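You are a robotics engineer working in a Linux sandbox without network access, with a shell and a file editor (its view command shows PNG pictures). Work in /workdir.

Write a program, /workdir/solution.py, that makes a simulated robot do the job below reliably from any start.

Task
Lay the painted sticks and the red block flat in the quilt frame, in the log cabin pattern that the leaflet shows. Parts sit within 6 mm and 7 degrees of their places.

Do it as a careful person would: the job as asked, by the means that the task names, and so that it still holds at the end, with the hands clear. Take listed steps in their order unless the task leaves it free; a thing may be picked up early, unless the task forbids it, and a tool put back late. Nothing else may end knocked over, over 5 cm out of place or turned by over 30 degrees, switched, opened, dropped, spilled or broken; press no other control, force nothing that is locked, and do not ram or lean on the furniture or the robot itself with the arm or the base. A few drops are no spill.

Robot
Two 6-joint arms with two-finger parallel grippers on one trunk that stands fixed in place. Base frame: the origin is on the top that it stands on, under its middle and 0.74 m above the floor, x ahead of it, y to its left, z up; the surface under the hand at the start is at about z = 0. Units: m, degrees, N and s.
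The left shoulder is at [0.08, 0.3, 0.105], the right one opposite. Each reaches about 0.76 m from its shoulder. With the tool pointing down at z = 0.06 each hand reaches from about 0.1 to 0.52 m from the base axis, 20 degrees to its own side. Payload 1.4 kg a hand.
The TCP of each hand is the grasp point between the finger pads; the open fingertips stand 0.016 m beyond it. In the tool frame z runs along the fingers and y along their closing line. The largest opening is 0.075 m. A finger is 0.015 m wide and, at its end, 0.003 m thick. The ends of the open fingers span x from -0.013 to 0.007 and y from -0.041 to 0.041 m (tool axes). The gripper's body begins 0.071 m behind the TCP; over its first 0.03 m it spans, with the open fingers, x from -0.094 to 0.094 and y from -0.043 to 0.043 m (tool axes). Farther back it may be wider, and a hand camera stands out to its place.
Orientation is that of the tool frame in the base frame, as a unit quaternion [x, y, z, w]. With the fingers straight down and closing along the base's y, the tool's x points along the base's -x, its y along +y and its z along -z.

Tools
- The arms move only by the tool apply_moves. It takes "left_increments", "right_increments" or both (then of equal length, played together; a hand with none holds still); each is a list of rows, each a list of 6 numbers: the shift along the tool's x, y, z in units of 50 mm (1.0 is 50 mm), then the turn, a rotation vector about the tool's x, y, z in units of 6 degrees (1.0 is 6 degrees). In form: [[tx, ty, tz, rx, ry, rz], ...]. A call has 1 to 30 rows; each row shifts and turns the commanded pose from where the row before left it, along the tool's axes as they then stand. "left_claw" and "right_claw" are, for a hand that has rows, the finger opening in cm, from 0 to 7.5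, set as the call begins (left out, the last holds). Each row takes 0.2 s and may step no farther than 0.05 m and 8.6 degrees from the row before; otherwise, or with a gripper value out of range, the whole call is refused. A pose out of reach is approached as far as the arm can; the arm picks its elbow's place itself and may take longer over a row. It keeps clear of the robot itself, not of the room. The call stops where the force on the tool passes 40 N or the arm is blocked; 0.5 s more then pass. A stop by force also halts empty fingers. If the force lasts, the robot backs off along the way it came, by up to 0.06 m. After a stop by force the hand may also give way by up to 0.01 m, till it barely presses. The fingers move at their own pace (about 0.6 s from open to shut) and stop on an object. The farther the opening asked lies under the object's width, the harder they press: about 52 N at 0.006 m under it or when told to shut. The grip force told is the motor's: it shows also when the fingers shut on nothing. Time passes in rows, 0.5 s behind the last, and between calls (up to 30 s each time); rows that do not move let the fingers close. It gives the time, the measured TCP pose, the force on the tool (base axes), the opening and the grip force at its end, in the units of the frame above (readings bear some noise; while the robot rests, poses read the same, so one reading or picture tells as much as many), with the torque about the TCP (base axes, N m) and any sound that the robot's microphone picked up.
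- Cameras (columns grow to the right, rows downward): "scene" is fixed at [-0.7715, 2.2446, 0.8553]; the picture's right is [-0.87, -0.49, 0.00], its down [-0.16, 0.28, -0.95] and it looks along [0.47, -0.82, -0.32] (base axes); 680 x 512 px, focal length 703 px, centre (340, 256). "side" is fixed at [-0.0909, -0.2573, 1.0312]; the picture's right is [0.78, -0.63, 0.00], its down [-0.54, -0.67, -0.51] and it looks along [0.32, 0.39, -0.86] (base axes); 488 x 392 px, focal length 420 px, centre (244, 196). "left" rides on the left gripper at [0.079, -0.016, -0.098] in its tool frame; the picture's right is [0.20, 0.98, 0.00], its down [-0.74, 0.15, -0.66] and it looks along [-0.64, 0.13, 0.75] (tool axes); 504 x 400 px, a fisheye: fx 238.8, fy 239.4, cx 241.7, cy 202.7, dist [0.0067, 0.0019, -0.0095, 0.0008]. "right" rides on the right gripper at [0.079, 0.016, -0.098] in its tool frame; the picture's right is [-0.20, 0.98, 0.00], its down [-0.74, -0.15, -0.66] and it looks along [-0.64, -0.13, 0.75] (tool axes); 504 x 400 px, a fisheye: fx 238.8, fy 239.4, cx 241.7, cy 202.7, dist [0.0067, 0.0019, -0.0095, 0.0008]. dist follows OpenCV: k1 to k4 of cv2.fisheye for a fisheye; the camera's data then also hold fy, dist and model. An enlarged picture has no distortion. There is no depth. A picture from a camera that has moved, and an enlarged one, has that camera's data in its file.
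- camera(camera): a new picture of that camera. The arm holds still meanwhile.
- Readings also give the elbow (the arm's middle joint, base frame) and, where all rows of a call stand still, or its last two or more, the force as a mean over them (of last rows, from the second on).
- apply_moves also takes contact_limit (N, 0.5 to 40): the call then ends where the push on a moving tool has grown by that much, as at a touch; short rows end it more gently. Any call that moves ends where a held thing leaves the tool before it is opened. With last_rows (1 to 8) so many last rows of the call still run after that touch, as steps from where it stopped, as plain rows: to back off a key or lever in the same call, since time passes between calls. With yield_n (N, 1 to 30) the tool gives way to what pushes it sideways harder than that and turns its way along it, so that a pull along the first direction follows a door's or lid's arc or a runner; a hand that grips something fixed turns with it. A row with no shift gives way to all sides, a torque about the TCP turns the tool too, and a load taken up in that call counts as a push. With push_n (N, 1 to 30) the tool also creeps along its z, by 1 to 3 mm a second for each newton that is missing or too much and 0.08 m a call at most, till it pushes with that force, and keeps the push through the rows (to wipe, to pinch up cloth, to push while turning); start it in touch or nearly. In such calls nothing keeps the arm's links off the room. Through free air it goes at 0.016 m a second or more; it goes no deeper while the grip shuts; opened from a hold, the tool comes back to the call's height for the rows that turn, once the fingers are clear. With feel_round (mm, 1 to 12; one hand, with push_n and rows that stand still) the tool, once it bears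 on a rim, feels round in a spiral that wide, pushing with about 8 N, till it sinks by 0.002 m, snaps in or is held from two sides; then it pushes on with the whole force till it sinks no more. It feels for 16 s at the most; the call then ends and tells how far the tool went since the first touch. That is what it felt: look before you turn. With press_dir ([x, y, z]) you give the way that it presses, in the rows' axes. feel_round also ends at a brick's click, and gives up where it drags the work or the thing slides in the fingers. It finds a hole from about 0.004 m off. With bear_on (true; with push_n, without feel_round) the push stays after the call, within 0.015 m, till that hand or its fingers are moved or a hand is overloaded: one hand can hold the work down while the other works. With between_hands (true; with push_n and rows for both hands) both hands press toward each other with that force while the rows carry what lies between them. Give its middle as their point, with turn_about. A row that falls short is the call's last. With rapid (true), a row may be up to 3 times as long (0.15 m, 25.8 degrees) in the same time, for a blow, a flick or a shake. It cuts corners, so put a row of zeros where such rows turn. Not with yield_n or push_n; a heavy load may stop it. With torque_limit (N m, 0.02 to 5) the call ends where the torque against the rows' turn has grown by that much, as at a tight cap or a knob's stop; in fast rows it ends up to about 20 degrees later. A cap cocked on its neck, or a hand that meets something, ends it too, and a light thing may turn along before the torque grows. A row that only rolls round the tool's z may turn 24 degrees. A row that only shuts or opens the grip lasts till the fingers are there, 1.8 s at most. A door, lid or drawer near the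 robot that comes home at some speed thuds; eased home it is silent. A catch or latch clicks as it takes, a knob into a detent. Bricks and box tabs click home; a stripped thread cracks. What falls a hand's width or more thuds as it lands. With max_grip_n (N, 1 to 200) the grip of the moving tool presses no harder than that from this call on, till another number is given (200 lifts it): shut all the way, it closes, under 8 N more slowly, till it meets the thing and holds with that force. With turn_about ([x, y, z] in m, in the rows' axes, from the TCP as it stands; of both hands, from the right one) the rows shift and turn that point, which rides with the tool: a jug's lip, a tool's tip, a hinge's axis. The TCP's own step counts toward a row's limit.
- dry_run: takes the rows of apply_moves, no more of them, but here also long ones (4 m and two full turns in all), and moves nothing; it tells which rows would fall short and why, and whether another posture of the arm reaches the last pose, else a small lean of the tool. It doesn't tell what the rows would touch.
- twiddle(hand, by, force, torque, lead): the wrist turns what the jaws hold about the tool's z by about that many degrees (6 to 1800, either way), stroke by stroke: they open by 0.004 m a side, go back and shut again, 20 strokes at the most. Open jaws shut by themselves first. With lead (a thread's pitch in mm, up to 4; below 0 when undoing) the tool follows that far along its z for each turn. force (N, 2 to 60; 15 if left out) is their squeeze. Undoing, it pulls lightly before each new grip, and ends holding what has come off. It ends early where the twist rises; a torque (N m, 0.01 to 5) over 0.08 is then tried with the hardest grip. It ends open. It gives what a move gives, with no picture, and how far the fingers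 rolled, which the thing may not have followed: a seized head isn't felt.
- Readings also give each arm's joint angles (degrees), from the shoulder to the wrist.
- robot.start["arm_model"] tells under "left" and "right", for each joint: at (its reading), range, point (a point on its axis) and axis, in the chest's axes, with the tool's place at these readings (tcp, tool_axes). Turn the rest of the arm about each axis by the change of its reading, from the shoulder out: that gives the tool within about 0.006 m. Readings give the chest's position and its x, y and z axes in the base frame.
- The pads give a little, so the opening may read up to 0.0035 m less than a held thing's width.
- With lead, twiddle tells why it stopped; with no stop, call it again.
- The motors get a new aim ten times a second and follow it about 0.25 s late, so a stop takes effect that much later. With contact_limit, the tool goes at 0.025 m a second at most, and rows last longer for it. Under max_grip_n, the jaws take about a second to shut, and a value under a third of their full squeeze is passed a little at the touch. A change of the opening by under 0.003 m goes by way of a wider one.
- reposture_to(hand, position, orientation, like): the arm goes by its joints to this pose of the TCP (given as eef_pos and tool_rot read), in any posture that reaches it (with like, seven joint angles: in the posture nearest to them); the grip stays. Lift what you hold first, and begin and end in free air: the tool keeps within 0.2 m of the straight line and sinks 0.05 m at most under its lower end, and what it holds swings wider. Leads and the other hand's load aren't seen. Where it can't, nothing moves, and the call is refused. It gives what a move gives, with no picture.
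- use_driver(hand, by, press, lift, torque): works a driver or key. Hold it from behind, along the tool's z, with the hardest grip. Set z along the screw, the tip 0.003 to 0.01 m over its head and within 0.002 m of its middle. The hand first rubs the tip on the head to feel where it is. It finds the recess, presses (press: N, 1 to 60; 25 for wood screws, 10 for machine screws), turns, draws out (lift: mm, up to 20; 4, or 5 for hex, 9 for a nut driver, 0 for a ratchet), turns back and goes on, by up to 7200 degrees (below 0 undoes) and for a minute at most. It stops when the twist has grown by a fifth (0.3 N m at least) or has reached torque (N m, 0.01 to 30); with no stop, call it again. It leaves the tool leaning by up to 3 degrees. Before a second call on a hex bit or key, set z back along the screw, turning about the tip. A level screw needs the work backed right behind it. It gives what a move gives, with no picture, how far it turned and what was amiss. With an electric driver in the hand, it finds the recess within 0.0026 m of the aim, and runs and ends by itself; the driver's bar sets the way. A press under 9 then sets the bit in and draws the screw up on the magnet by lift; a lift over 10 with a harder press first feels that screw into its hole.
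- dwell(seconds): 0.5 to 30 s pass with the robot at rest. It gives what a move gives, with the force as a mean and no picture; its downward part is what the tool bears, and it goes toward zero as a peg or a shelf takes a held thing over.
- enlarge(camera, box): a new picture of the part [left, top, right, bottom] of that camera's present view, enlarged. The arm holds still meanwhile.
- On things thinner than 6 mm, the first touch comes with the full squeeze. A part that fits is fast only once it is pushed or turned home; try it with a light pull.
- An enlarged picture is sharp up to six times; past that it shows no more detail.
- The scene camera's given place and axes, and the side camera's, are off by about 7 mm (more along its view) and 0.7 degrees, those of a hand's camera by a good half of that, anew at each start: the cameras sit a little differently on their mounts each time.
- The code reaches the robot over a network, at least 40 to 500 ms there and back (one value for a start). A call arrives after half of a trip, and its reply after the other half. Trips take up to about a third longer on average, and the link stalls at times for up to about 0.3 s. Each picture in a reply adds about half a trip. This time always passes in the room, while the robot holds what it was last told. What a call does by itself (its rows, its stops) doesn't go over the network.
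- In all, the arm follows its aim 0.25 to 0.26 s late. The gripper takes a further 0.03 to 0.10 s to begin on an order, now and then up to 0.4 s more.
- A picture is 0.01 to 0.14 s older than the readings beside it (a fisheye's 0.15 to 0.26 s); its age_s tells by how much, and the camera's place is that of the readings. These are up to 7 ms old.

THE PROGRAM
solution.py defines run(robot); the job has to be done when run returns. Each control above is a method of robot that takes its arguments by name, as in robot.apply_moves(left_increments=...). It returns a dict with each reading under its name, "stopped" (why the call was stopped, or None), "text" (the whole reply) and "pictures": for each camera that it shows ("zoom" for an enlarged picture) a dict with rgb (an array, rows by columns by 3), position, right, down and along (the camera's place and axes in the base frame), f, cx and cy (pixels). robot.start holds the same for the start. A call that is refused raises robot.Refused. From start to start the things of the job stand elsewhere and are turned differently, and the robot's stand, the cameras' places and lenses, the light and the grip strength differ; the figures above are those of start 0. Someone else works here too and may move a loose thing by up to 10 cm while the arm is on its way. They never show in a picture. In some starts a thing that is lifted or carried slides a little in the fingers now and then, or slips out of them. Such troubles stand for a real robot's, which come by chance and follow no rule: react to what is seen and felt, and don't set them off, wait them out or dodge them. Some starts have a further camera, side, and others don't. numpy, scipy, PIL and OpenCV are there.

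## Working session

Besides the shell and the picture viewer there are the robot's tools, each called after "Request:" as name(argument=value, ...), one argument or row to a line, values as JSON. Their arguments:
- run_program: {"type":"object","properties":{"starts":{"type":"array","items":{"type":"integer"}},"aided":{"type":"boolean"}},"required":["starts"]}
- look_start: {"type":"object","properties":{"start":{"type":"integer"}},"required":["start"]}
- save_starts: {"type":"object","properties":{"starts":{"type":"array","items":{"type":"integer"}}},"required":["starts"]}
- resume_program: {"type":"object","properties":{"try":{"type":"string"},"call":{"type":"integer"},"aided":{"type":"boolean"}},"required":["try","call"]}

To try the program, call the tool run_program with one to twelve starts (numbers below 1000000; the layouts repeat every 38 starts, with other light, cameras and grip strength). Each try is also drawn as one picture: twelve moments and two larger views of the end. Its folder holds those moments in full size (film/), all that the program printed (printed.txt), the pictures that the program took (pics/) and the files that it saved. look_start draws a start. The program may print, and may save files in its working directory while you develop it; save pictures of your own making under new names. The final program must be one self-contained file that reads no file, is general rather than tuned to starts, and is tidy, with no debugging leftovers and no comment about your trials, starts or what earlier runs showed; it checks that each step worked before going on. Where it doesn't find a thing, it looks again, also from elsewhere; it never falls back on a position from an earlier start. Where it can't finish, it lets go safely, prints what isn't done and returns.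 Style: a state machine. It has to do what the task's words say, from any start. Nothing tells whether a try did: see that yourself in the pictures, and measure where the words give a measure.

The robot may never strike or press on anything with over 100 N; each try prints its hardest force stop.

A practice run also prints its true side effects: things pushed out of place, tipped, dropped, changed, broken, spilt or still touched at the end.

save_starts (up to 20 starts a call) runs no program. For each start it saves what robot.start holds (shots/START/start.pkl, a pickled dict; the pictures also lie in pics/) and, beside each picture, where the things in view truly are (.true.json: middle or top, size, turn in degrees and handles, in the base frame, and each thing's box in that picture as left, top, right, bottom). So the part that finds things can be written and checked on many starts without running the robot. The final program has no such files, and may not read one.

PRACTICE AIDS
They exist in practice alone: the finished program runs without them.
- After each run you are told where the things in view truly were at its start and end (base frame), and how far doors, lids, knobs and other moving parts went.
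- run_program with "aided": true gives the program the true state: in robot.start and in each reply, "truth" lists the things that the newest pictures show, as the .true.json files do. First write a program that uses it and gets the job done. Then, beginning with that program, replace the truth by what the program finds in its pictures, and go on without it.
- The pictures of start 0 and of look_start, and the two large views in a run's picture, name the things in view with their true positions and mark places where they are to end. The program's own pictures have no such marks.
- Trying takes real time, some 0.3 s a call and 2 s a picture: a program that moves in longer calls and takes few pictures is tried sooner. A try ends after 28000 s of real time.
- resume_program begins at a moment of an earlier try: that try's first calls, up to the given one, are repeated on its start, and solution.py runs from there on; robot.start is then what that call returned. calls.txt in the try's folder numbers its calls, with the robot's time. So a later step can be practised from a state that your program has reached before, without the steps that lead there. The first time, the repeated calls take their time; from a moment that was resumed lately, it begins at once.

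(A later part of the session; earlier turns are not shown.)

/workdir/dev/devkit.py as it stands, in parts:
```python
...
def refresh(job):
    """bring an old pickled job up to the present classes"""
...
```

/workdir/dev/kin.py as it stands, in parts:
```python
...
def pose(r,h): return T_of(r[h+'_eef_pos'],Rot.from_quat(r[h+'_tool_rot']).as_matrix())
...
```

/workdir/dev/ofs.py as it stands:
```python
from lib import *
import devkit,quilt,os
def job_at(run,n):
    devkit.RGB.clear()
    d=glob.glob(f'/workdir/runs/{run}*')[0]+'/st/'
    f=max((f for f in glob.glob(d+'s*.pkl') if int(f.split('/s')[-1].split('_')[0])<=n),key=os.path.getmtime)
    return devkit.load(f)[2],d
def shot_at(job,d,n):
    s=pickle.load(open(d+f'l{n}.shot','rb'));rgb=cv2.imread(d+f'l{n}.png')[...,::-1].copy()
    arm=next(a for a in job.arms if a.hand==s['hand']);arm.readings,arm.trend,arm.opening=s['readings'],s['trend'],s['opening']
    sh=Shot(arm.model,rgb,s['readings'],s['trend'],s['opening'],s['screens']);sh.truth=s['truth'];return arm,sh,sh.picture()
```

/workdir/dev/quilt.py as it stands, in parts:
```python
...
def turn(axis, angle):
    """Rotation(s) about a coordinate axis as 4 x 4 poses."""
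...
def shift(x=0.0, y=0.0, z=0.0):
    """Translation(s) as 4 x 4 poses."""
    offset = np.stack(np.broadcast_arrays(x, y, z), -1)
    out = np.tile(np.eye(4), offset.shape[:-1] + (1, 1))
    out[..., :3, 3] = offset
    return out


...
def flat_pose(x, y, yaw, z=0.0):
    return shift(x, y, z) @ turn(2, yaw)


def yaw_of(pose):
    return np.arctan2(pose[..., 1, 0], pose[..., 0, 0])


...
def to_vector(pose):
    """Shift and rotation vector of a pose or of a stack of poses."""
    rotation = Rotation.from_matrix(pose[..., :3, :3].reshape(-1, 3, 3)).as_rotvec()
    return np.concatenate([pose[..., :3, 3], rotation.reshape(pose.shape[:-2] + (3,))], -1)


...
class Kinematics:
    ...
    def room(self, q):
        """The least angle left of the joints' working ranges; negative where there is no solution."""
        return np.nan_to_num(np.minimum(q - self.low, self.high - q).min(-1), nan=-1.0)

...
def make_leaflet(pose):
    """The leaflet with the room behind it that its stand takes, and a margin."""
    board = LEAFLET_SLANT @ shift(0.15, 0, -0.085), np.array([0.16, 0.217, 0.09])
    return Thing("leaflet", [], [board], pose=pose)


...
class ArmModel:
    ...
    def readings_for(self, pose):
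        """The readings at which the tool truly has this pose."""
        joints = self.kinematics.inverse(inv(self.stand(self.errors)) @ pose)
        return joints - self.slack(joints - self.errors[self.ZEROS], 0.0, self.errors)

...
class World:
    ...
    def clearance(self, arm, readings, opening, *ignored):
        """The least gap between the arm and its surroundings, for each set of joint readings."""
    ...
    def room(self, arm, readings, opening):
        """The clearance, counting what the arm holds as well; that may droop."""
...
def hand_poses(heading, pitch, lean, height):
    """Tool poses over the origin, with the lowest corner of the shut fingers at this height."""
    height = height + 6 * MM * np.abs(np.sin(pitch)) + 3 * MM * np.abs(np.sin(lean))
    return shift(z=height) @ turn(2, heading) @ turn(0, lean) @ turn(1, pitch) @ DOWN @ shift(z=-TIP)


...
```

View /workdir/start0/pics/000_side.png

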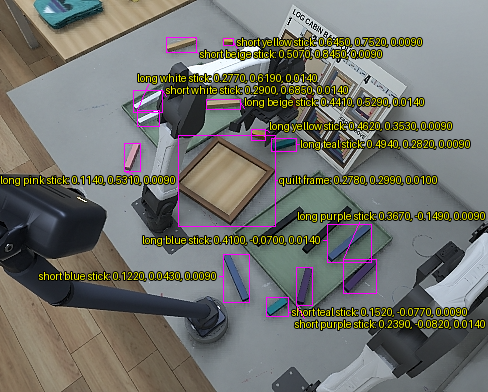

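```bash
cd /workdir; cat src/p20_kinematics.py src/p30_things.py src/p70_world.py
```

```text
# --------------------------------------------------------------------------- arm model

class Kinematics:
    """Closed-form model of one arm: azimuth, three pitch joints, sideways tilt and roll."""

    JOINTS = [0, 1, 3, 4, 5, 6]

    def __init__(self, start, hand):
        model = start["arm_model"][hand]
        chest = np.array(start["chest position"])
        points = np.array(model["point"])[self.JOINTS] + chest
        axes = np.array(model["axis"])[self.JOINTS]
        tool = make_pose(model["tcp"] + chest, np.array(model["tool_axes"]).T)
        wrist = points[4] + axes[4] * (axes[4] @ (points[5] - points[4]))
        self.base = points[0, :2]
        self.shoulder = np.linalg.norm(points[1, :2] - self.base), points[1, 2]
        self.links = np.linalg.norm(np.diff([*points[1:4], wrist], axis=0), axis=1)
        self.tcp = tool[:3, :3].T @ (tool[:3, 3] - wrist)
        q = self.inverse(tool)
        self.sign = np.sign((self.axes(q) * axes).sum(1))
        self.zero = q - self.sign * np.array(model["at"])[self.JOINTS] * DEG
        ranges = np.array(model["range"])[self.JOINTS] * DEG
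        self.low, self.high = (np.sort(self.zero[:, None] + self.sign[:, None] * ranges) + (6 * DEG, -6 * DEG)).T
        self.low[2] = 12 * DEG

    def frames(self, q):
        """Poses at the shoulder, the elbow, the forearm's end, the wrist and the TCP."""
        q = np.moveaxis(q, -1, 0)
        shoulder = (shift(*self.base) @ turn(2, q[0])
                    @ shift(self.shoulder[0], 0, self.shoulder[1]) @ turn(1, q[1]))
        elbow = shoulder @ shift(z=self.links[0]) @ turn(1, q[2])
        forearm = elbow @ shift(z=self.links[1]) @ turn(1, q[3])
        wrist = forearm @ shift(z=self.links[2]) @ turn(0, q[4])
        return shoulder, elbow, forearm, wrist, wrist @ turn(2, q[5]) @ shift(*self.tcp)

    def forward(self, q):
        return self.frames(q)[-1]

    def axes(self, q):
        shoulder, _, _, wrist, _ = self.frames(q)
        return np.array([(0, 0, 1)] + [shoulder[:3, 1]] * 3 + [wrist[:3, 0], wrist[:3, 2]])

    def inverse(self, pose):
        """Joint angles with the elbow up; NaN where the pose is out of reach."""
        wrist = pose[..., :3, 3] - pose[..., :3, :3] @ self.tcp
        x, y = wrist[..., 0] - self.base[0], wrist[..., 1] - self.base[1]
        azimuth = np.arctan2(y, x)
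        local = turn(2, -azimuth) @ pose
        pitch = np.arctan2(local[..., 0, 2], local[..., 2, 2]) % (2 * np.pi)
        tilt = np.arcsin(np.clip(-local[..., 1, 2], -1, 1))
        roll = np.arctan2(local[..., 1, 0], local[..., 1, 1])
        upper, lower, last = self.links
        out = np.hypot(x, y) - self.shoulder[0] - last * np.sin(pitch)
        up = wrist[..., 2] - self.shoulder[1] - last * np.cos(pitch)
        cosine = (out ** 2 + up ** 2 - upper ** 2 - lower ** 2) / (2 * upper * lower)
        elbow = np.arccos(np.where(np.abs(cosine) <= 1, cosine, np.nan))
        lift = np.arctan2(out, up) - np.arctan2(lower * np.sin(elbow), upper + lower * cosine)
        return np.stack([azimuth, lift, elbow, pitch - lift - elbow, tilt, roll], -1)

    def room(self, q):
        """The least angle left of the joints' working ranges; negative where there is no solution."""
        return np.nan_to_num(np.minimum(q - self.low, self.high - q).min(-1), nan=-1.0)

    def load(self, q):
        """Rough torque of the arm's own weight about each joint."""
        shoulder, elbow, forearm, wrist, tool = (f[..., :3, :] for f in self.frames(q))
        hand = tool[..., 3] - 0.11 * tool[..., 2] - 0.04 * tool[..., 0]
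        masses = [(1.4, (shoulder[..., 3] + elbow[..., 3]) / 2),
                  (1.2, (elbow[..., 3] + forearm[..., 3]) / 2), (0.45, wrist[..., 3]), (1.0, hand)]
        torques = np.zeros(q.shape)
        for k, (frame, axis) in enumerate([(shoulder, 1), (elbow, 1), (forearm, 1), (wrist, 0)]):
            lever = sum(mass * (centre - frame[..., 3]) for mass, centre in masses[k:])
            torques[..., k + 1] = 9.81 * (lever[..., 0] * frame[..., 1, axis]
                                          - lever[..., 1] * frame[..., 0, axis])
        return torques

    def read(self, reply, hand):
        """Joint angles of a reply, sharpened with its finer TCP position."""
        q = self.zero + self.sign * np.array(reply[f"{hand}_joint angles"])[self.JOINTS] * DEG
        places = self.forward(q + np.vstack([np.zeros(6), 1e-5 * np.eye(6)]))[:, :3, 3]
        slope = (places[1:] - places[0]).T / 1e-5
        miss = np.array(reply[f"{hand}_eef_pos"]) - places[0]
        return q + slope.T @ np.linalg.solve(slope @ slope.T + 0.02 * np.eye(3), miss)


# --------------------------------------------------------------------------- things

# Colours of upward faces, as multiples of the table's grey.
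PAINTS = {
    "red": (1.07, 0.23, 0.30), "yellow": (1.42, 1.23, 0.55), "teal": (0.30, 0.95, 1.06),
    "pink": (1.45, 1.06, 1.14), "purple": (0.56, 0.43, 0.75), "beige": (1.25, 1.08, 0.84),
    "blue": (0.58, 0.72, 1.01), "white": (1.40, 1.41, 1.49), "black": (0.25, 0.25, 0.26),
    "brown": (0.86, 0.65, 0.50), "green": (0.84, 0.95, 0.84), "grey": (0.92, 0.92, 0.92),
}
DARK_PAINT, FLOOR_PAINT = "black", "beige"
MODULE, SECTION, ROUNDING = 18 * MM, 17.6 * MM, 1.5 * MM
FRAME_OUTER, FRAME_INNER = 106.5 * MM, 90.45 * MM
FRAME_FLOOR, FRAME_TOP = 11.2 * MM, 20 * MM
TRAY_HALF = 160 * MM, 140 * MM
TRAY_FLOOR, TRAY_TOP, TRAY_RIM = 5 * MM, 14 * MM, 5 * MM
LEAFLET_SLANT = turn(1, -62 * DEG)


class Outline:
    """The edge of a painted rectangle that faces up, as points with outward normals.

    Its edges may be rounded, and with a depth it stands for the silhouette of the box beneath it.
    """

    def __init__(self, half_x, half_y, z, paint, rounding=0.0, depth=0.0, place=np.eye(4)):
        self.half, self.z, self.paint = np.array([half_x, half_y]), z, paint
        self.rounding, self.depth, self.centred = rounding, depth, not place[:3, 3].any()
        points, normals, sides = [], [], []
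        for side, (out, along) in enumerate([(half_x, half_y), (half_y, half_x)] * 2):
            steps = np.linspace(-1, 1, int(np.clip(along / (2 * MM), 6, 36))) * (along - 3.2 * MM)
            facing = place @ turn(2, side * np.pi / 2)
            points.append(carry(facing, np.stack(np.broadcast_arrays(out, steps, z), -1)))
            normals += [facing[:3, 0]] * len(steps)
            sides += [side] * len(steps)
        self.points, self.normals, self.sides = np.vstack(points), np.array(normals), np.array(sides)

    def seen_from(self, eye):
        """Where the edge shows from an eye (or a stack of them) in the thing's axes."""
        ray = eye[..., None, :] - self.points
        angle = np.pi / 2 + np.arctan2((ray * self.normals).sum(-1), ray[..., 2])[..., None]
        angle = np.clip(angle, 0, np.pi if self.depth else 50 * DEG)
        down = self.rounding * (1 - np.cos(angle)) + (self.depth - 2 * self.rounding) * (angle > np.pi / 2)
        return self.points - self.normals * self.rounding * (1 - np.sin(angle)) - down * (0, 0, 1)


@dataclass(eq=False)
class Thing:
    """Something on the table: its outlines, its solid boxes (pose, half sizes) and its pose."""

    name: str
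    outlines: list
    boxes: list
    period: float = np.pi
    rest: float = 0.0
    pose: np.ndarray = None

    def solids(self, pose=None):
        pose = self.pose if pose is None else pose
        return [] if pose is None else [(pose @ place, half) for place, half in self.boxes]

    def covers(self, points, pose=None):
        """Which points lie within its extent, seen from above."""
        pose = self.pose if pose is None else pose
        extent = np.max([np.abs(carry(place, box_corners(half))).max(0) for place, half in self.boxes], 0)
        return (np.abs((points - pose[:3, 3]) @ pose[:3, :3]) < extent)[..., :2].all(-1)


def rim_boxes(half_x, half_y, width, height):
    return [(turn(2, side * np.pi / 2) @ shift(out - width / 2, 0, height / 2),
             np.array([width / 2, along, height / 2]))
            for side, (out, along) in enumerate([(half_x, half_y), (half_y, half_x)] * 2)]


def make_frame(laid=()):
    """The frame, with the parts that lie in their slots as further outlines and boxes."""
    outlines = [Outline(FRAME_OUTER, FRAME_OUTER, FRAME_TOP, "brown")]
    if len(laid) < 4:
        outlines.append(Outline(*[FRAME_INNER - 0.3 * MM] * 2, FRAME_FLOOR + 1 * MM, FLOOR_PAINT))
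    outlines += [Outline(*part.half, part.paint, ROUNDING, place=part.slot) for part in laid[-6:]]
    boxes = rim_boxes(FRAME_OUTER, FRAME_OUTER, FRAME_OUTER - FRAME_INNER, FRAME_TOP)
    boxes += [(part.slot, part.half) for part in laid]
    return Thing("quilt frame", outlines, boxes, 2 * np.pi if laid else np.pi / 2)


def make_tray(pose):
    return Thing("tray", [Outline(*TRAY_HALF, TRAY_TOP, "green")], rim_boxes(*TRAY_HALF, TRAY_RIM, TRAY_TOP), pose=pose)


def make_leaflet(pose):
    """The leaflet with the room behind it that its stand takes, and a margin."""
    board = LEAFLET_SLANT @ shift(0.15, 0, -0.085), np.array([0.16, 0.217, 0.09])
    return Thing("leaflet", [], [board], pose=pose)


class Part(Thing):
    """A stick or the block. Its slot is its pose in the frame, with y towards the middle."""

    def __init__(self, name, paint, length, width, slot):
        self.paint, self.slot, self.is_block = paint, slot, length == width
        self.half = np.array([length, width, SECTION]) / 2
        self.sightings, self.last_place, self.askew = [], np.full(3, np.inf), False
        outline = Outline(*self.half, paint, ROUNDING, SECTION if paint == DARK_PAINT else 0.0)
        super().__init__(name, [outline], [(np.eye(4), self.half)],
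                         period=np.pi / 2 if self.is_block else np.pi, rest=SECTION / 2)


def make_parts():
    """The leaflet's parts in its order: ring by ring from the outside, the block last."""
    parts, level = [], FRAME_FLOOR + SECTION / 2
    rings = [("black", "white"), ("blue", "beige"), ("purple", "pink"), ("teal", "yellow")]
    for ring, (dark, light) in enumerate(rings):
        longest = (9 - 2 * ring) * MODULE + SECTION
        wall = FRAME_INNER - ring * SECTION
        sides = [("long", dark, 0, 0.0), ("short", dark, 1, -0.5),
                 ("long", light, 1, -0.5), ("short", light, 2, 0.0)]
        for side, (size, paint, shorter, along) in enumerate(sides):
            slot = turn(2, -(side + 1) * np.pi / 2) @ shift(along * MODULE, SECTION / 2 - wall, level)
            parts.append(Part(f"{size} {paint} stick", paint, longest - shorter * MODULE, SECTION, slot))
    return parts + [Part("red block", "red", MODULE + SECTION, MODULE + SECTION, shift(z=level))]


# --------------------------------------------------------------------------- the table

# Points on a finger's skin (from its inner face outward) and on the gripper's body and camera.
FINGER_SKIN = MM * np.array([(x, y, z) for z, back, front, thick in [
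    (16, -5, 7, 3), (11, -9, 7.5, 3.7), (6, -14, 8, 4.4), (-2, -21, 9, 5.5), (-13, -30, 10, 7),
    (-32, -30, 12, 14), (-52, -30, 14, 22)] for x in np.linspace(back, front, 4) for y in (0, thick)])
HAND_SKIN = MM * np.vstack([np.stack(grid(*axes), -1) for axes in [
    (np.linspace(-94, 20, 5), (-45, -22, 0, 22, 45), [-71]), ((-94, -37, 20), (-45, 45), (-110, -150)),
    ((68, 100), (-40, -20, 0, 20, 40), [-85]), ([100], (-40, 0, 40), [-130])]])
FAR = 30 * MM
# The foot of the robot's trunk, and the mast that leans back from it.
TRUNK = [(turn(2, k * np.pi / 3), MM * np.array([54, 31, 100])) for k in range(3)] + [
    (shift(-0.012, 0, 0.1) @ turn(1, -18 * DEG) @ shift(z=0.3), np.array([0.03, 0.03, 0.3]))]


def distances(points, solids, far=FAR):
    """Each point's distance from the nearest box, negative inside, and no more than far."""
    flat = points.reshape(-1, 3)
    nearest = np.full(len(flat), far)
    low, high = flat.min(0), flat.max(0)
    columns = flat.T.copy()
    for pose, half in solids:
        centre, extent = pose[:3, 3], np.abs(pose[:3, :3]) @ half + far
        if np.all(centre + extent > low) and np.all(centre - extent < high):
            near = np.flatnonzero(np.abs(columns[1] - centre[1]) < extent[1])
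            for axis in (2, 0):
                near = near[np.abs(columns[axis, near] - centre[axis]) < extent[axis]]
            beyond = np.abs((flat[near] - centre) @ pose[:3, :3]) - half
            gap = np.linalg.norm(np.maximum(beyond, 0), axis=1) + np.minimum(beyond.max(1), 0)
            nearest[near] = np.minimum(nearest[near], gap)
    return nearest.reshape(points.shape[:-1])


def spine(part, count=9):
    """Points along the middle of a part; it reaches part.half[1] beyond them."""
    return np.outer(np.linspace(-1, 1, count), (part.half[0] - part.half[1] / 2, 0, 0))


class World:
    """What is known of the table: the things on it and the room that the hands have."""

    def __init__(self, arms):
        self.arms, self.frame, self.parts = arms, make_frame(), make_parts()
        self.trays, self.leaflet, self.laid, self.frame_home = [], None, [], None
        tools = np.array([arm.tool[:3, 3] for arm in arms])
        self.start_area = np.array([tools.min(0), tools.max(0)]) + [(-0.11,), (0.11,)]

    def loose(self):
        return [part for part in self.parts if part not in self.laid]

    def things(self):
        return [thing for thing in (self.frame, self.leaflet, *self.trays, *self.loose())
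                if thing and thing.pose is not None]

    def set_laid(self, parts):
        pose, self.laid, self.frame = self.frame.pose, parts, make_frame(parts)
        self.frame.pose = pose

    def offset(self, part, pose):
        """A pose's shift and turn from the part's slot, in the slot's axes."""
        offset = inv(self.frame.pose @ part.slot) @ pose
        return to_vector(offset @ turn(2, wrap(yaw_of(offset), part.period) - yaw_of(offset)))

    def in_lane(self, part, pose):
        """Whether the part is the next one, and lies so that pushing and pressing will get it home."""
        along, gap, height, _, _, yaw = self.offset(part, pose)
        return (part is self.loose()[0] and abs(along) < 4 * MM and abs(yaw) < 12 * DEG and height < 14 * MM
                and -7 * MM < gap < self.leeway(part) + 4 * MM)

    def twins(self, part):
        """The other parts of the same paint whose places are known, each with its pose."""
        return [(other, self.frame.pose @ other.slot if other in self.laid else other.pose) for other in self.parts
                if other.paint == part.paint and other is not part and other.pose is not None]

    def on_table(self, points):
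        """Which points lie where a part may be: ahead of the robot, and in or just beyond the open area."""
        return (points[:, 0] > 0) & (self.borders(points * (1, 1, 0) + (0, 0, 1)) > -0.08)

    def near_frame(self, place):
        return np.linalg.norm(place - self.frame.pose[:3, 3]) < 0.2

    def leeway(self, part):
        """How far from its wall a part can lie, with all parts before it in their slots."""
        ring, side = divmod(self.parts.index(part), 4)
        return 0.0 if part.is_block else (9 - 2 * ring - side // 2) * MODULE

    def floor(self, points):
        """The height that a part rests on at these points."""
        height = np.zeros(points.shape[:-1])
        for thing, level in [(tray, TRAY_FLOOR) for tray in self.trays] + [(self.frame, FRAME_FLOOR)]:
            if thing.pose is not None:
                height = np.where(thing.covers(points), level, height)
        return height

    def thing_solids(self, *ignored):
        return [solid for thing in self.things() if thing not in ignored for solid in thing.solids()]

    def robot_solids(self, arm, guarded=False):
        """The robot's trunk and stands, and its other arm where that rests while this one works."""
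        other, = (each for each in self.arms if each is not arm)
        links = [(pose, half + 25 * MM * guarded) for pose, half in other.link_solids(other.rest)]
        return TRUNK + arm.stand_solids(guarded) + other.stand_solids(guarded) + links

    def solids(self, arm, *ignored):
        """Everything that the arm must keep clear of."""
        return self.thing_solids(arm.held, *ignored) + self.robot_solids(arm, guarded=True)

    def borders(self, points):
        """How far points lie within the area that is known to be open: that round the things."""
        corners = np.vstack([self.start_area] + [
            carry(pose, box_corners(half)) + (0, side, 0) for thing in self.things()
            for pose, half in thing.solids() for side in (-0.14, 0.14)])
        ahead = self.leaflet.pose[0, 3] + 0.2 if self.leaflet else self.start_area[1, 0]
        return np.min([points[..., 2], ahead - points[..., 0], points[..., 1] - corners[:, 1].min(),
                       corners[:, 1].max() - points[..., 1]], 0)

    def clearance(self, arm, readings, opening, *ignored):
        """The least gap between the arm and its surroundings, for each set of joint readings."""
        tools = arm.model.tool(readings)
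        openings = np.broadcast_to(opening, len(readings))[:, None, None]
        fingers = (FINGER_SKIN + openings * (0, 0.5, 0))[:, None] * np.array([[(1, -1, 1)], [(1, 1, 1)]])
        _, elbow, forearm, wrist, _ = (frame[:, None, :3, 3] for frame in arm.kinematics.frames(readings))
        links = np.hstack([elbow + np.linspace(0, 1, 5)[:, None] * (forearm - elbow), wrist])
        bulges = np.vstack([np.eye(3), -np.eye(3)]) * 0.04
        groups = [(carry(tools, fingers.reshape(len(tools), -1, 3)), 0.0), (carry(tools, HAND_SKIN), 5 * MM),
                  ((links[:, :, None] + bulges).reshape(len(tools), -1, 3), 5 * MM)]
        points = np.hstack([group for group, _ in groups])
        margins = np.concatenate([np.full(group.shape[1], margin) for group, margin in groups])
        gaps = np.minimum(distances(points, self.solids(arm, *ignored)), self.borders(points)) - margins
        lowest = points[np.arange(len(points)), points[..., 2].argmin(1)]
        return np.minimum(gaps.min(1), lowest[:, 2] - self.floor(lowest))

    def room(self, arm, readings, opening):
        """The clearance, counting what the arm holds as well; that may droop."""
        gaps = self.clearance(arm, readings, opening)
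        if arm.held:
            load = carry(arm.model.tool(readings) @ arm.hold, spine(arm.held))
            around = np.minimum(distances(load, self.solids(arm), 2 * FAR), self.borders(load))
            droop = 0.1 * np.linalg.norm(carry(arm.hold, spine(arm.held)), axis=1)
            gaps = np.minimum(gaps, (around - droop).min(1) - arm.held.half[1])
        return gaps

    def route(self, arm, goal):
        """Waypoints to the goal that keep the arm and its load clear of everything."""
        start, tight = arm.readings, []
        detours = [[[], [arm.raised(end, 0.05)], [arm.raised(end, 0.04), arm.tucked(end)],
                    [arm.raised(end, 0.015), arm.tucked(end)],
                    [arm.raised(end, 0.03), arm.tucked(end), arm.tucked(end * (0.6, 1, 1, 1, 1, 0))]]
                   for end in (start, goal)]
        for first, last in sorted(itertools.product(range(5), repeat=2), key=sum):
            waypoints = np.array(detours[0][first] + detours[1][last][::-1] + [goal])
            path = subdivide(np.vstack([start, waypoints]), 14)
            gaps = self.room(arm, path, arm.opening)
            tips = arm.model.tool(path)[:, :3, 3]
            ends = [gaps[k] - 2 * MM + 0.15 * np.linalg.norm(tips - tips[k], axis=1) for k in (0, -1)]
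            lack = (np.min(ends + [np.full(len(path), 16 * MM)], 0) - gaps).max()
            if lack <= 0 and arm.allows(waypoints):
                return waypoints
            if 0 < lack < 12 * MM:
                tight.append((lack, waypoints))
        for _, waypoints in sorted(tight, key=lambda way: way[0]):
            if arm.allows(waypoints):
                return waypoints
        raise NoWay(f"the {arm.hand} arm has no free way")
```

```bash
cd /workdir/dev; cat > t78.py <<'E'
from ofs import *
np.set_printoptions(precision=1,suppress=True,linewidth=200)
job,d=job_at('030_start152',1086);devkit.refresh(job);w=job.world;P=job.planner;p=job.part
arm=w.arms[0];K=arm.kinematics
print('low',K.low/DEG,'high',K.high/DEG,'links',K.links,'tcp',K.tcp,'shoulder',K.shoulder,'base',K.base)
print('leaflet',to_vector(w.leaflet.pose)[:3]*1e3,yaw_of(w.leaflet.pose)/DEG)
rng=np.random.default_rng(0)
x,y,a=eval(sys.argv[1])
p.pose=flat_pose(x*MM,y*MM,a*DEG,.0092)
n=200000
head=rng.integers(0,4,n)*np.pi/2;pitch=rng.uniform(-80,80,n)*DEG;lean=rng.uniform(-35,35,n)*DEG;skew=rng.uniform(-20,20,n)*DEG;depth=rng.uniform(7,14,n)*MM;along=rng.uniform(-12,12,n)*MM
dep=depth+(3*MM+p.half[1]/2)*np.abs(np.sin(lean))
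T=p.pose@turn(2,head)@shift(along)@hand_poses(skew,pitch,lean,p.half[2]-dep)
q=arm.model.readings_for(T);room=K.room(q)
ok=room>-6*DEG
print('reach',ok.sum(),(room>0).sum())
g=w.clearance(arm,q[ok],0.05,p)
lf=w.leaflet;w.leaflet=make_leaflet(shift(y=-.3)@lf.pose);g2=w.clearance(arm,q[ok],0.05,p);w.leaflet=lf
idx=np.flatnonzero(ok)
for name,gg in (('with leaflet',g),('without',g2)):
    print(name,(gg>0).sum())
    s=np.minimum(room[ok]/DEG,gg/MM)
    for k in np.argsort(-s)[:8]:
        i=idx[k];print('  head %d pitch %.0f lean %.0f skew %.0f depth %.0f along %.0f room %.1f gap %.1f'%(head[i]/DEG,pitch[i]/DEG,lean[i]/DEG,skew[i]/DEG,depth[i]/MM,along[i]/MM,room[i]/DEG,gg[k]/MM),q[i]/DEG)
E
python t78.py "662,558,47"
```

```text
low [-167.   -82.    12.   -68.2  -82.  -112. ] high [142.  112.  155.2  95.8  82.  112. ] links [0.3 0.3 0.1] tcp [0.  0.  0.2] shoulder (np.float64(0.020000999975001255), np.float64(0.105)) base [0.1 0.3]
leaflet [545.8 288.9   0. ] 0.0
reach 17121 15768
with leaflet 0
  head 0 pitch -39 lean -25 skew -16 depth 8 along -2 room 1.1 gap -6.0 [ 28.4  70.4  13.1  55.5  15.1 -16.2]
  head 0 pitch -42 lean -27 skew -19 depth 8 along 6 room 1.5 gap -6.7 [ 29.6  71.2  13.5  52.   19.1 -14.9]
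  head 270 pitch -40 lean 29 skew -9 depth 7 along -7 room 6.4 gap -7.8 [29.5 67.9 18.4 60.3 33.9 83.2]
  head 90 pitch 42 lean -11 skew 12 depth 8 along 9 room -3.8 gap -7.9 [  35.1   72.8   16.8   62.8   31.4 -115.8]
  head 90 pitch 46 lean -10 skew 11 depth 10 along 6 room -4.0 gap -7.9 [  35.7   74.1   16.7   61.    35.5 -116. ]
  head 0 pitch -42 lean -28 skew -18 depth 8 along -5 room 20.5 gap -8.0 [ 29.3  62.1  32.5  40.4  18.4 -17.9]
  head 90 pitch 43 lean -10 skew 12 depth 14 along 1 room -5.6 gap -8.3 [  34.7   74.7   15.    62.7   32.6 -117.6]
  head 270 pitch -38 lean 31 skew -12 depth 7 along -7 room 11.1 gap -8.4 [29.1 65.7 23.1 57.6 32.6 86.1]
without 198
  head 0 pitch -44 lean 1 skew -5 depth 8 along -8 room 7.0 gap 8.8 [ 18.6  66.2  19.   54.1 -19.3 -14.4]
  head 0 pitch -46 lean 1 skew -6 depth 8 along -4 room 11.8 gap 7.0 [ 18.9  64.2  23.8  49.5 -18.4 -12.7]
  head 0 pitch -45 lean -1 skew 3 depth 10 along -11 room 6.6 gap 6.7 [ 17.8  66.7  18.6  55.3 -23.7 -22.3]
  head 0 pitch -44 lean -3 skew -4 depth 9 along -9 room 14.7 gap 6.3 [ 19.8  62.5  26.7  49.  -15.5 -16.8]
  head 0 pitch -42 lean -6 skew -4 depth 7 along -9 room 8.9 gap 6.1 [ 20.7  64.9  20.9  53.8 -12.8 -18.6]
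  head 0 pitch -45 lean -1 skew -1 depth 9 along -5 room 6.1 gap 7.6 [ 18.8  66.8  18.1  54.3 -20.1 -19. ]
  head 0 pitch -45 lean -1 skew -13 depth 7 along -1 room 11.5 gap 5.6 [ 20.9  64.1  23.5  49.3 -10.6  -8.4]
  head 0 pitch -44 lean -2 skew -5 depth 7 along -2 room 5.5 gap 8.4 [ 19.9  66.9  17.5  54.1 -15.8 -15.8]
```

```bash
cd /workdir/dev; cat > t79.py <<'E'
from ofs import *
np.set_printoptions(precision=1,suppress=True,linewidth=200)
job,d=job_at('030_start152',1086);devkit.refresh(job);w=job.world;P=job.planner;p=job.part
arm=w.arms[0];K=arm.kinematics
rng=np.random.default_rng(0)
# how far can the tips reach, by heading, near the leaflet
for y in (540,558,575,600):
  for head in (-10,0,10,20,30):
    n=6000
    x=rng.uniform(650,720,n);pitch=rng.uniform(-55,-35,n)*DEG;lean=rng.uniform(-10,10,n)*DEG;h=rng.uniform(3,11,n)*MM
    T=shift(x*MM,y*MM)@hand_poses(head*DEG,pitch,lean,h+12*MM*np.abs(np.sin(lean)))
    q=arm.model.readings_for(T);room=K.room(q);ok=np.flatnonzero(room>0)
    if not len(ok): print(y,head,'-');continue
    g=w.clearance(arm,q[ok],0.06,p);ok2=ok[g>1*MM]
    if not len(ok2): print(y,head,'gap',g.max()/MM);continue
    i=ok2[x[ok2].argmax()];print(y,head,'x %.0f pitch %.0f lean %.0f h %.0f'%(x[i],pitch[i]/DEG,lean[i]/DEG,h[i]/MM),q[i]/DEG)
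E
python t79.py; grep -n "red block" /workdir/runs/032*/printed.txt | head -40; ls /workdir/runs | tail
```

```text
540 -10 gap -5.129489861789487
540 0 gap -11.071890462429872
540 10 gap -19.80217067270937
540 20 gap -25.798151402107976
540 30 gap -30.81089509663762
558 -10 gap -1.5722554807158462
558 0 x 662 pitch -47 lean -5 h 10 [27.9 70.2 12.3 55.8 21.2 18.7]
558 10 gap -2.760420381041989
558 20 gap -11.984247996854792
558 30 gap -19.672116582299193
575 -10 gap -0.18862127293607905
575 0 x 668 pitch -47 lean 6 h 9 [26.4 68.7 15.5 51.7 12.8 25. ]
575 10 x 671 pitch -47 lean 2 h 9 [25.6 67.7 18.2 48.5  7.8 14.4]
575 20 gap 0.03440934917299868
575 30 gap -4.555563058779032
600 -10 gap -5.231069900788347
600 0 x 661 pitch -47 lean 9 h 9 [28.2 69.6 13.9 51.9 12.3 28.3]
600 10 x 667 pitch -48 lean 6 h 10 [27.1 70.5 12.5 50.6  6.7 17.9]
600 20 x 667 pitch -48 lean 2 h 10 [26.1 69.  15.9 47.9  0.9  8. ]
600 30 gap -4.254753865487635
/workdir/runs/032_start114/printed.txt:1:red block: the fingers shut to 0 mm, which is not its width
/workdir/runs/032_start114/printed.txt:2:red block: no hand can get at it
/workdir/runs/032_start114/printed.txt:3:red block: no hand can get at it
/workdir/runs/032_start114/printed.txt:4:red block: it is not where it was thought
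/workdir/runs/032_start114/printed.txt:5:red block: no hand can get at it
/workdir/runs/032_start114/printed.txt:6:red block: no hand can get at it
/workdir/runs/032_start114/printed.txt:7:red block: the fingers shut to 0 mm, which is not its width
/workdir/runs/032_start114/printed.txt:8:red block GIVEN UP
/workdir/runs/032_start152/printed.txt:1:red block: the fingers shut to 0 mm, which is not its width
/workdir/runs/032_start152/printed.txt:2:red block: the fingers shut to 0 mm, which is not its width
/workdir/runs/032_start152/printed.txt:3:red block fetched after 9 rounds
/workdir/runs/032_start38/printed.txt:1:red block: no hand can get at it
/workdir/runs/032_start38/printed.txt:2:red block: no hand can get at it
/workdir/runs/032_start38/printed.txt:3:red block: no hand can get at it
/workdir/runs/032_start38/printed.txt:4:red block: no hand can get at it
/workdir/runs/032_start38/printed.txt:5:red block: no hand can get at it
/workdir/runs/032_start38/printed.txt:6:red block: no hand can get at it
/workdir/runs/032_start38/printed.txt:7:red block: no hand can get at it
/workdir/runs/032_start38/printed.txt:8:red block: no hand can get at it
/workdir/runs/032_start38/printed.txt:9:red block GIVEN UP
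/workdir/runs/032_start76/printed.txt:1:red block: no hand can get at it
/workdir/runs/032_start76/printed.txt:2:red block: no hand can get at it
/workdir/runs/032_start76/printed.txt:3:red block fetched after 7 rounds
030_start88
030_start90
030_start94
030_start98
031_start114
031_start152
032_start114
032_start152
032_start38
032_start76
```

```bash
cd /workdir; cat src/p60_arm.py; cat dev/devkit.py
```

```text
# --------------------------------------------------------------------------- arm control

OPEN, SHUT = 75 * MM, 0.0
TIP = 16 * MM


class Trouble(Exception):
    """A step did not go as planned."""


class NoWay(Trouble):
    """An arm could not get to where it was sent, but touched nothing."""


def subdivide(corners, count):
    """The polyline through the corners, with this many steps to each leg."""
    steps = np.linspace(0, len(corners) - 1, (len(corners) - 1) * count + 1)
    return np.stack([np.interp(steps, np.arange(len(corners)), column) for column in corners.T], -1)


class Arm:
    """One arm: where it is, what it holds, and how it is moved."""

    # How far friction keeps each joint behind its command, going down and going up; and more for each N m.
    LAG = DEG * np.array([(-0.27, -0.28, -0.61, -0.44, -0.45, -0.39), (0.24, 0.3, 0.47, 0.4, 0.45, 0.37)])
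    LOAD_LAG = DEG * np.outer((-0.07, 0.047), np.eye(6)[1])
    ROW_UNITS = np.r_[[50 * MM] * 3, [6 * DEG] * 3]

    def __init__(self, robot, hand):
        self.robot, self.hand = robot, hand
        self.model = ArmModel(robot.start, hand)
        self.kinematics = self.model.kinematics
        self.trend = np.zeros(6)
        self.held = self.hold = None
        self.note(robot.start)
        self.aim = self.rest = self.readings

    @property
    def tool(self):
        return self.model.tool(self.readings, self.trend)

    def note(self, reply):
        self.readings = self.kinematics.read(reply, self.hand)
        self.opening = reply[f"{self.hand}_finger_gap"]

    def lag(self, readings):
        return self.LAG + self.LOAD_LAG * np.abs(self.kinematics.load(readings))

    def anchor(self):
        """Make the commanded pose the one that the arm has now."""
        self.aim = self.readings
        pose = self.kinematics.forward(self.aim)
        with contextlib.suppress(self.robot.Refused):
            self.note(self.robot.reposture_to(hand=self.hand, position=pose[:3, 3].tolist(),
                                              orientation=Rotation.from_matrix(pose[:3, :3]).as_quat().tolist()))

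    def resync(self):
        """In free air, anchor the arm if it rests farther from its aim than friction accounts for."""
        lead = self.aim - self.readings
        if np.abs(lead - np.clip(lead, *self.lag(self.readings))).max() > 0.9 * DEG:
            self.anchor()

    def steps(self, path):
        poses = self.kinematics.forward(path)
        return to_vector(inv(poses[:-1]) @ poses[1:])

    def rows(self, aims):
        return {f"{self.hand}_increments": (self.steps(np.vstack([self.aim, aims])) / self.ROW_UNITS).tolist()}

    def send(self, aims, opening=None):
        claw = {} if opening is None else {f"{self.hand}_claw": 100 * float(opening)}
        reply = self.robot.apply_moves(**self.rows(aims), **claw)
        self.note(reply)
        self.aim = self.readings if reply["stopped"] else aims[-1]
        if reply["stopped"]:
            raise Trouble(f"the {self.hand} arm was stopped: {reply['stopped']}")
        if self.held and self.opening < 2 * self.held.half[1] - 6 * MM:
            raise Trouble("it is no longer in the fingers")
        if "out of reach" in reply["text"] and np.abs(self.aim - self.readings).max() > 2 * DEG:
            self.anchor()
            raise NoWay(f"the {self.hand} arm fell short of its mark")

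    def follow(self, waypoints, speed=0.17):
        """Go through these joint readings, easing in and out and leading each joint by its lag."""
        path = subdivide(np.vstack([self.readings, waypoints]), 16)
        if not np.isfinite(path).all():
            raise NoWay(f"a pose is out of the {self.hand} arm's reach")
        steps = self.steps(path)
        effort = np.max([np.linalg.norm(steps[:, :3], axis=1) / (0.2 * speed),
                         np.linalg.norm(steps[:, 3:], axis=1) / (5.4 * DEG),
                         np.abs(np.diff(path, axis=0)).max(1) / (8 * DEG)], 0)
        count = int(effort.sum()) + 4
        pace = np.minimum(np.minimum(np.arange(1, count + 1) / 2, np.arange(count - 0.5, 0, -1) / 3), 1)
        marks = effort.sum() * np.r_[0, np.cumsum(pace) / pace.sum(), 1]
        path = np.stack([np.interp(marks, np.r_[0, np.cumsum(effort)], column) for column in path.T], -1)
        (down, up), pull, aims = self.lag(path[-1]), np.zeros(6), []
        for change, readings in zip(np.diff(path, axis=0), path[1:]):
            pull = np.clip(pull + change / (0.6 * DEG), -1, 1)
            self.trend = np.clip(self.trend + change / (0.15 * DEG), -1, 1)
            aims.append(readings + np.where(pull > 0, up, -down) * pull)
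        for first in range(0, len(aims), 30):
            self.send(np.array(aims[first:first + 30]))

    def go(self, poses, speed=0.05):
        """Take the tool through these poses; gives what it misses the last by, in base axes."""
        poses = np.reshape(poses, (-1, 4, 4))
        self.follow(self.model.readings_for(poses), speed=speed)
        return self.tool[:3, 3] - poses[-1, :3, 3]

    def settle(self, pose, within=1.8 * MM, speed=0.1):
        """Bring the tool to a pose, with further goes if the first is not exact; gives the last miss."""
        for _ in range(3):
            miss = self.go(pose, speed=speed)
            if np.linalg.norm(miss) < within:
                break
        return miss

    def set_fingers(self, opening):
        self.send(np.tile(self.aim, (2, 1)), opening)

    def ready_fingers(self, opening):
        """Bring empty fingers to about this opening."""
        if not self.held and abs(self.opening - opening) > 2 * MM:
            self.set_fingers(opening)

    def allows(self, waypoints):
        """Whether the robot's own guard against touching itself lets the arm go this way."""
        path = subdivide(np.vstack([self.aim, waypoints]), 30 // len(waypoints))
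        return "would fall short" not in self.robot.dry_run(**self.rows(path[1:]))["text"]

    def look(self, screens):
        rgb = self.robot.camera(camera=self.hand)["pictures"][self.hand]["rgb"]
        return Shot(self.model, rgb, self.readings, self.trend, self.opening, screens + self.link_solids(self.readings)[:1])

    def raised(self, readings, height):
        """The same posture, swung up at the shoulder by about this height."""
        reach = np.linalg.norm(self.kinematics.forward(readings)[..., :2, 3] - self.kinematics.base, axis=-1)
        return readings - np.multiply.outer(height / np.maximum(reach, 0.2), np.eye(6)[1])

    def tucked(self, readings):
        """A posture with the same azimuth and roll that holds the hand high and near the base."""
        pose = shift(*self.kinematics.base) @ shift(0.26, 0, 0.13) @ turn(1, -8 * DEG) @ DOWN
        return np.r_[readings[0], self.kinematics.inverse(pose)[1:5], readings[5]]

    def stand_solids(self, guarded):
        """The base's plate and column; the robot's guard keeps the hands out of a taller box than the plate."""
        place = self.model.stand(self.model.errors) @ shift(*self.kinematics.base)
        return [(place, MM * np.array(half)) for half in [(42, 106, 60) if guarded else (36, 100, 6), (36, 38, 140)]]

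    def link_solids(self, readings):
        """Boxes round the upper arm, the forearm, the wrist and the hand."""
        frames = self.kinematics.frames(readings)
        links = [(frame @ shift(z=length / 2), np.array([0.04, 0.045, length / 2 + 0.04]))
                 for frame, length in zip(frames, self.kinematics.links)]
        return links + [(frames[-1] @ shift(z=-0.09), np.array([0.1, 0.05, 0.11]))]


"""dev wrapper: logs states, calls, fits; pickles the job for resuming."""
import os,sys,time,pickle,json,traceback
os.environ['OMP_NUM_THREADS']=os.environ['OPENBLAS_NUM_THREADS']='1'
import numpy as np,cv2
cv2.setNumThreads(1)
import quilt as Q
from quilt import *
np.set_printoptions(precision=1,suppress=True,linewidth=200)
U=np.r_[[1e3]*3,[1/DEG]*3]
class G: calls=0;clock=0;f=None;looks=0;truth={};job=None;dir='.'
def log(*a):
    if G.f: print(*a,file=G.f,flush=True)
class Rob:
    def __init__(s,r): s.r=r;s.start=r.start;s.Refused=r.Refused
    def __getattr__(s,n):
        def f(**k):
            r=getattr(s.r,n)(**k);G.calls+=1;G.clock=r.get('clock',G.clock)
            if r.get('truth'): G.truth={t['name']:t for t in r['truth']}
            if r.get('stopped'): log('   STOP',G.calls,r['stopped'])
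            if n=='dry_run' and 'would fall' in r['text']: log('   dry',r['text'][:150].replace('\n',' '))
            t=r.get('text','')
            for line in t.split('\n'):
                if 'out of reach' in line and n!='dry_run': log('   SHORT',G.calls,line[line.index(':')+1:][:150],'q',r.get(line.split()[0]+'_joint angles'))
                if 'sound' in line or 'heard' in line or 'thud' in line: log('   SOUND',G.calls,line[:150])
            G.last=r
            return r
        return f
RGB={}
class P(pickle.Pickler):
    def persistent_id(s,o):
        if isinstance(o,Rob): return ('robot',)
        if isinstance(o,type) and o.__name__=='Refused': return ('refused',)
        if isinstance(o,np.ndarray) and o.nbytes>150000:
            if id(o) not in RGB:
                f=os.path.abspath(f'st/a{len(RGB)}.npy');np.save(f,o);RGB[id(o)]=(f,o)
            return ('npy',RGB[id(o)][0])
def load(f,robot=None):
    C={}
    class UP(pickle.Unpickler):
        def persistent_load(s,p):
            if p[0]=='robot': return robot
            if p[0]=='refused': return robot.Refused if robot else Trouble
            if p[1] not in C:
                C[p[1]]=np.load(p[1]) if p[0]=='npy' else cv2.imread(p[1])[...,::-1].copy();RGB[id(C[p[1]])]=(p[1],C[p[1]])
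            return C[p[1]]
    return UP(open(f,'rb')).load()
def hook(cls,name,after):
    f=getattr(cls,name)
    def g(*a,**k):
        r=f(*a,**k);after(r,*a,**k);return r
    setattr(cls,name,g)
def install():
    def fit(r,pic,thing,guess,spread,reach,solids=()):
        if getattr(pic,'n',None) is None: return
        pic.fits.append((thing.name,np.vstack([pic.project(carry(r.pose,o.points)) for o in thing.outlines]).astype(np.float32),r.good() or len(r.visible)>4 and r.firm(.45)))
        pickle.dump(pic.fits,open(f'st/l{pic.n}.fit','wb'))
        if sys._getframe(2).f_code.co_name.startswith('track'):
            log('     fit',sys._getframe(2).f_code.co_name[6:],thing.name[:12],'d',to_vector(inv(guess)@r.pose)*U,*(('vis',r.visible,'sup',r.support) if len(r.visible)==4 else ('%.1f/%.1f'%(r.support.sum(),r.visible.sum()),'%.2f'%r.least_share,'' if r.firm(.45) or len(r.visible)==8 else 'WEAK')),'str %.1f'%r.strain)
    hook(Picture,'fit',fit)
    def look(r,job):
        r[1].n=G.calls;r[1].fits=[];cv2.imwrite(f'st/l{G.calls}.png',r[0].rgb[...,::-1]);s=r[0]
        pickle.dump(dict(hand=job.arm.hand,readings=s.readings,trend=s.trend,opening=s.opening,screens=s.screens,truth=G.truth),open(f'st/l{G.calls}.shot','wb'))
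        log('   look',G.calls,job.arm.hand,'tcp',job.arm.tool[:3,3]*1e3)
    hook(Job,'look',look)
    hook(Arm,'go',lambda r,arm,*a,**k:log('   go',G.calls,sys._getframe(2).f_code.co_name,'miss',r*1e3,'F',G.last.get(arm.hand+'_wrist_force')))
    def sent(r,arm,*a,**k):
        d=(arm.aim-arm.readings)/DEG
        if abs(d).max()>2.5 or abs(d-np.clip(d,*(arm.lag(arm.readings)/DEG))).max()>.9 and arm.tool[2,3]>.045: log('   DEV',G.calls,d,'q',arm.readings/DEG)
    hook(Arm,'send',sent)
    def record(name):
        f=getattr(Arm,name)
        def g(arm,*a,**k):
            b=(arm.readings,arm.aim);c=G.clock
            try: return f(arm,*a,**k)
            finally:
                with open('moves.pkl','ab') as o: pickle.dump(dict(n=G.calls,kind=name,hand=arm.hand,q0=b[0],a0=b[1],aims=a[0] if a else None,q=arm.readings,a=arm.aim,held=bool(arm.held),z=arm.tool[2,3],load=arm.kinematics.load(arm.readings),dt=G.clock-c,F=G.last.get(arm.hand+'_wrist_force'),who=[x.name for x in traceback.extract_stack()[-6:-1]]),o)
        setattr(Arm,name,g)
    record('send');record('anchor')
    hook(Arm,'set_fingers',lambda r,arm,o:log('   fingers',G.calls,'%.1f -> %.1f'%(o*1e3,arm.opening*1e3)))
    hook(Arm,'anchor',lambda r,arm:log('   anchor',G.calls,sys._getframe(2).f_code.co_name))
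    hook(World,'offset',lambda r,w,p,q:log('   offset',r*U) if sys._getframe(2).f_code.co_name=='judge' else 0)
    def hunted(r,sc,part,views,*a):
        t=G.truth.get(part.name);f=G.truth.get('quilt frame')
        log('   hunt %.2f'%r[0],r[1] is not None and (r[1][:3,3]*1e3,'yaw %.0f tilt %.0f'%(yaw_of(r[1])/DEG,np.arccos(r[1][2,2])/DEG)),t and (np.array(t['centre'])*1e3,t['yaw'],t['tilt']))
    hook(Scout,'hunt',hunted)
    hook(Scout,'paint_in_slots',lambda r,*a:log('   shares',(r.mean(1)*100).astype(int)))
    hook(Planner,'tug',lambda r,P,p:log('   tug',r[0].hand,r[1],'move',(carry(r[2][[0,-1]],[(0,0,TIP)])[:,0]*1e3).ravel(),'lean',np.arccos(-r[2][:,2,2])/DEG))
    hook(Way,'heights',lambda r,*a:log('   heights',r*1e3,a[0].ledges*1e3))
    hook(Planner,'way_in',lambda r,*a:log('   way',r and (r.lead,r.gap,round(r.flip/DEG))) if sys._getframe(2).f_code.co_name=='insert' else 0)
STATES='plan locate judge begin survey calibrate chart choose search approach grasp put_down bring find_frame insert check push press drag recover inspect finish'.split()
def describe(job,n):
    p=job.part;x=''
    if n in('approach','drag') and p.pose is not None:
        x=f'at {p.pose[:3,3]*1e3} yaw {yaw_of(p.pose)/DEG:.0f}'
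        if n=='approach': k=job.pick;x+=f' {k.arm.hand} {"direct" if k.direct else "RELAY"} grasp {to_vector(k.grasp)[:3]*1e3} z {k.grasp[:3,2].round(2).tolist()} open {k.opening*1e3:.0f}'
    return (p.name if p else '')+' '+x
def report(job):
    T=G.truth
    if 'quilt frame' not in T: return
    f=T['quilt frame'];y=yaw_of(job.world.frame.pose);F=flat_pose(*f['centre'][:2],y+wrap(f['yaw']*DEG-y,np.pi/2));out=[]
    for p in job.world.parts:
        if p.name in T:
            t=T[p.name];o=inv(F@p.slot)@flat_pose(*t['centre'][:2],t['yaw']*DEG,t['centre'][2]);out.append((np.linalg.norm(o[:3,3])*1e3,abs(wrap(yaw_of(o),p.period))/DEG,t['tilt']))
    log('TRUTH n',len(out),'worst mm/deg/tilt',np.max(out,0))
def inject(robot,chance):
    rg=np.random.default_rng(int(abs(sum(robot.start['left_joint angles']))*10+robot.start['pictures']['left']['rgb'].sum()%1000))
    if rg.random()<.5: return
    log('INJECTING')
    def maybe(r,arm,*a,**k):
        if arm.held and arm.opening>.01 and sys._getframe(2).f_code.co_name in('travel','grasp') and rg.random()<chance:
            for claw in(arm.opening*100+1.2,0.): robot.apply_moves(**{arm.hand+'_increments':[[0.]*6]*2,arm.hand+'_claw':float(claw)})
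            log('   DROPPED',arm.held.name,arm.tool[:3,3]*1e3);arm.send(np.tile(arm.aim,(1,1)))
    hook(Arm,'follow',maybe)
def main(robot,resume=None,after=None,until=None,drops=0):
    os.makedirs('st',exist_ok=True);G.f=open('log.txt','w');robot=Rob(robot);install()
    if resume:
        G.calls,first,job=load(resume,robot);refresh(job)
    else: job,first=Job(robot),'begin'
    G.job=job
    if drops: inject(robot,drops)
    for n in STATES:
        if hasattr(Job,n):
            def mk(n,f):
                def g(self):
                    if until and until(self,n): return None
                    log(f'{G.calls} t={G.clock:.0f} cpu={time.process_time():.0f} {n.upper()}',describe(self,n))
                    if self.charted or n in('chart','calibrate'): P(open(f'st/s{G.calls}_{n}.pkl','wb')).dump((G.calls,n,self))
                    try: r=f(self)
                    except (Trouble,robot.Refused) as e: log('   TROUBLE',e);raise
                    if n=='chart':
                        w=self.world;log('   leaflet',w.leaflet and w.leaflet.pose[:2,3]*1e3,'trays',[(t.pose[:2,3]*1e3,(t.boxes[0][1][1]*1e3).round(),(t.boxes[1][1][1]*1e3).round()) for t in w.trays],'frame',w.frame.pose[:2,3]*1e3,[sum(e.shot.model is a.model for e in self.frame_sightings) for a in self.arms])
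                        log('   seen',{p.name[0]+p.paint[:3]:(len(self.scout.believe(p)),len(p.sightings)) for p in w.parts})
                    return r
                g.__name__=n;return g
            setattr(Job,n,mk(n,getattr(Job,n)))
    try:
        if after: after(job,robot)
        else: job.run(getattr(job,first))
    except Exception: log(traceback.format_exc());raise
    finally:
        log('END',G.calls,G.clock,'laid',len(job.world.laid),'troubles',job.troubles)
    if robot.start.get('truth'): robot.camera(camera='scene');report(job)
def refresh(job):
    """bring an old pickled job up to the present classes"""
    r=job.arms[0].robot;fresh=Job(Rob(type('R',(),dict(start=pickle.load(open('/workdir/shots/0/start.pkl','rb')),Refused=r.Refused if r else Trouble))))
    job.mishaps=fresh.mishaps
    for a,b in [(job,fresh),(job.world,fresh.world),(job.planner,fresh.planner),(job.scout,fresh.scout)]:
        for k,v in b.__dict__.items(): a.__dict__.setdefault(k,v)
    for p,q in zip(job.world.parts,fresh.world.parts):
        keep={k:getattr(p,k) for k in('pose','sightings','askew','last_place') if hasattr(p,k)};p.__dict__.update(q.__dict__);p.__dict__.update(keep)
    job.world.set_laid(job.world.laid)
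```

```bash
cd /workdir/dev; cat > t80.py <<'E'
from ofs import *
np.set_printoptions(precision=1,suppress=True,linewidth=200)
job,d=job_at('030_start152',1086);devkit.refresh(job);w=job.world;P=job.planner;p=job.part
arm=w.arms[0];K=arm.kinematics
print(K.links*1e3,K.tcp*1e3)
rng=np.random.default_rng(0)
for x,y in eval(sys.argv[1]):
  for side in (0,-1,1):
    n=150000
    head=rng.uniform(-80,60,n)*DEG;lean=rng.uniform(25,75,n)*DEG;roll=rng.uniform(-180,180,n)*DEG;z=rng.uniform(5,12,n)*MM
    T=shift(x*MM,y*MM,z)@turn(2,head)@turn(1,-lean)@DOWN@turn(2,roll)@shift(0,side*39*MM,-TIP)
    q=arm.model.readings_for(T);room=K.room(q);ok=np.flatnonzero(room>0)
    g=np.concatenate([w.clearance(arm,q[ok[i:i+1000]],abs(side)*OPEN,p) for i in range(0,len(ok),1000)])
    ok2=ok[g>1*MM];g=g[g>1*MM]
    print(x,y,side,len(ok),len(ok2))
    for k in np.argsort(lean[ok2])[:4]:
        i=ok2[k];print('    head %.0f lean %.0f roll %.0f z %.0f gap %.0f'%(head[i]/DEG,lean[i]/DEG,roll[i]/DEG,z[i]/MM,g[k]/MM),q[i]/DEG)
E
python t80.py "[(682,539),(672,530),(681,578)]"
```

```text
[264.1 252.2  74. ] [ 44.1   0.1 166.3]
682 539 0 34934 0
682 539 -1 36343 0
682 539 1 35034 0
672 530 0 40121 0
672 530 -1 41156 10
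    head -19 lean 71 roll -109 z 11 gap 1 [ 34.6  72.9  27.9  21.6  47.8 -81.4]
    head -22 lean 72 roll -100 z 11 gap 1 [ 34.6  75.3  22.8  23.8  51.1 -72.5]
    head -26 lean 73 roll -87 z 8 gap 1 [ 34.2  77.1  17.1  29.2  53.6 -56.8]
    head -23 lean 73 roll -104 z 9 gap 1 [ 34.9  77.8  19.2  25.1  52.3 -76. ]
672 530 1 39376 30
    head -33 lean 68 roll 72 z 11 gap 6 [ 30.8  61.3  41.1  31.1  54.6 111.2]
    head -32 lean 68 roll 73 z 8 gap 5 [ 30.7  60.7  43.3  28.8  54.1 111.4]
    head -31 lean 69 roll 69 z 7 gap 2 [ 30.6  60.5  44.   26.4  53.1 105.1]
    head -30 lean 69 roll 68 z 9 gap 2 [ 30.5  59.6  45.8  24.2  52.4 103.3]
681 578 0 29757 1
    head -23 lean 55 roll 69 z 10 gap 1 [ 31.1  67.   27.7  46.7  39.3 109.9]
681 578 -1 30522 0
681 578 1 29036 177
    head -20 lean 58 roll 70 z 11 gap 2 [ 30.2  72.1  13.3  50.1  38.5 104.2]
    head -15 lean 58 roll 56 z 9 gap 1 [30.2 72.5 12.9 46.7 35.1 86.2]
    head -18 lean 59 roll 64 z 8 gap 2 [30.4 72.1 14.1 47.8 37.9 97.1]
    head -21 lean 59 roll 67 z 6 gap 2 [ 30.7  72.2  14.9  47.9  40.1 102.3]
```

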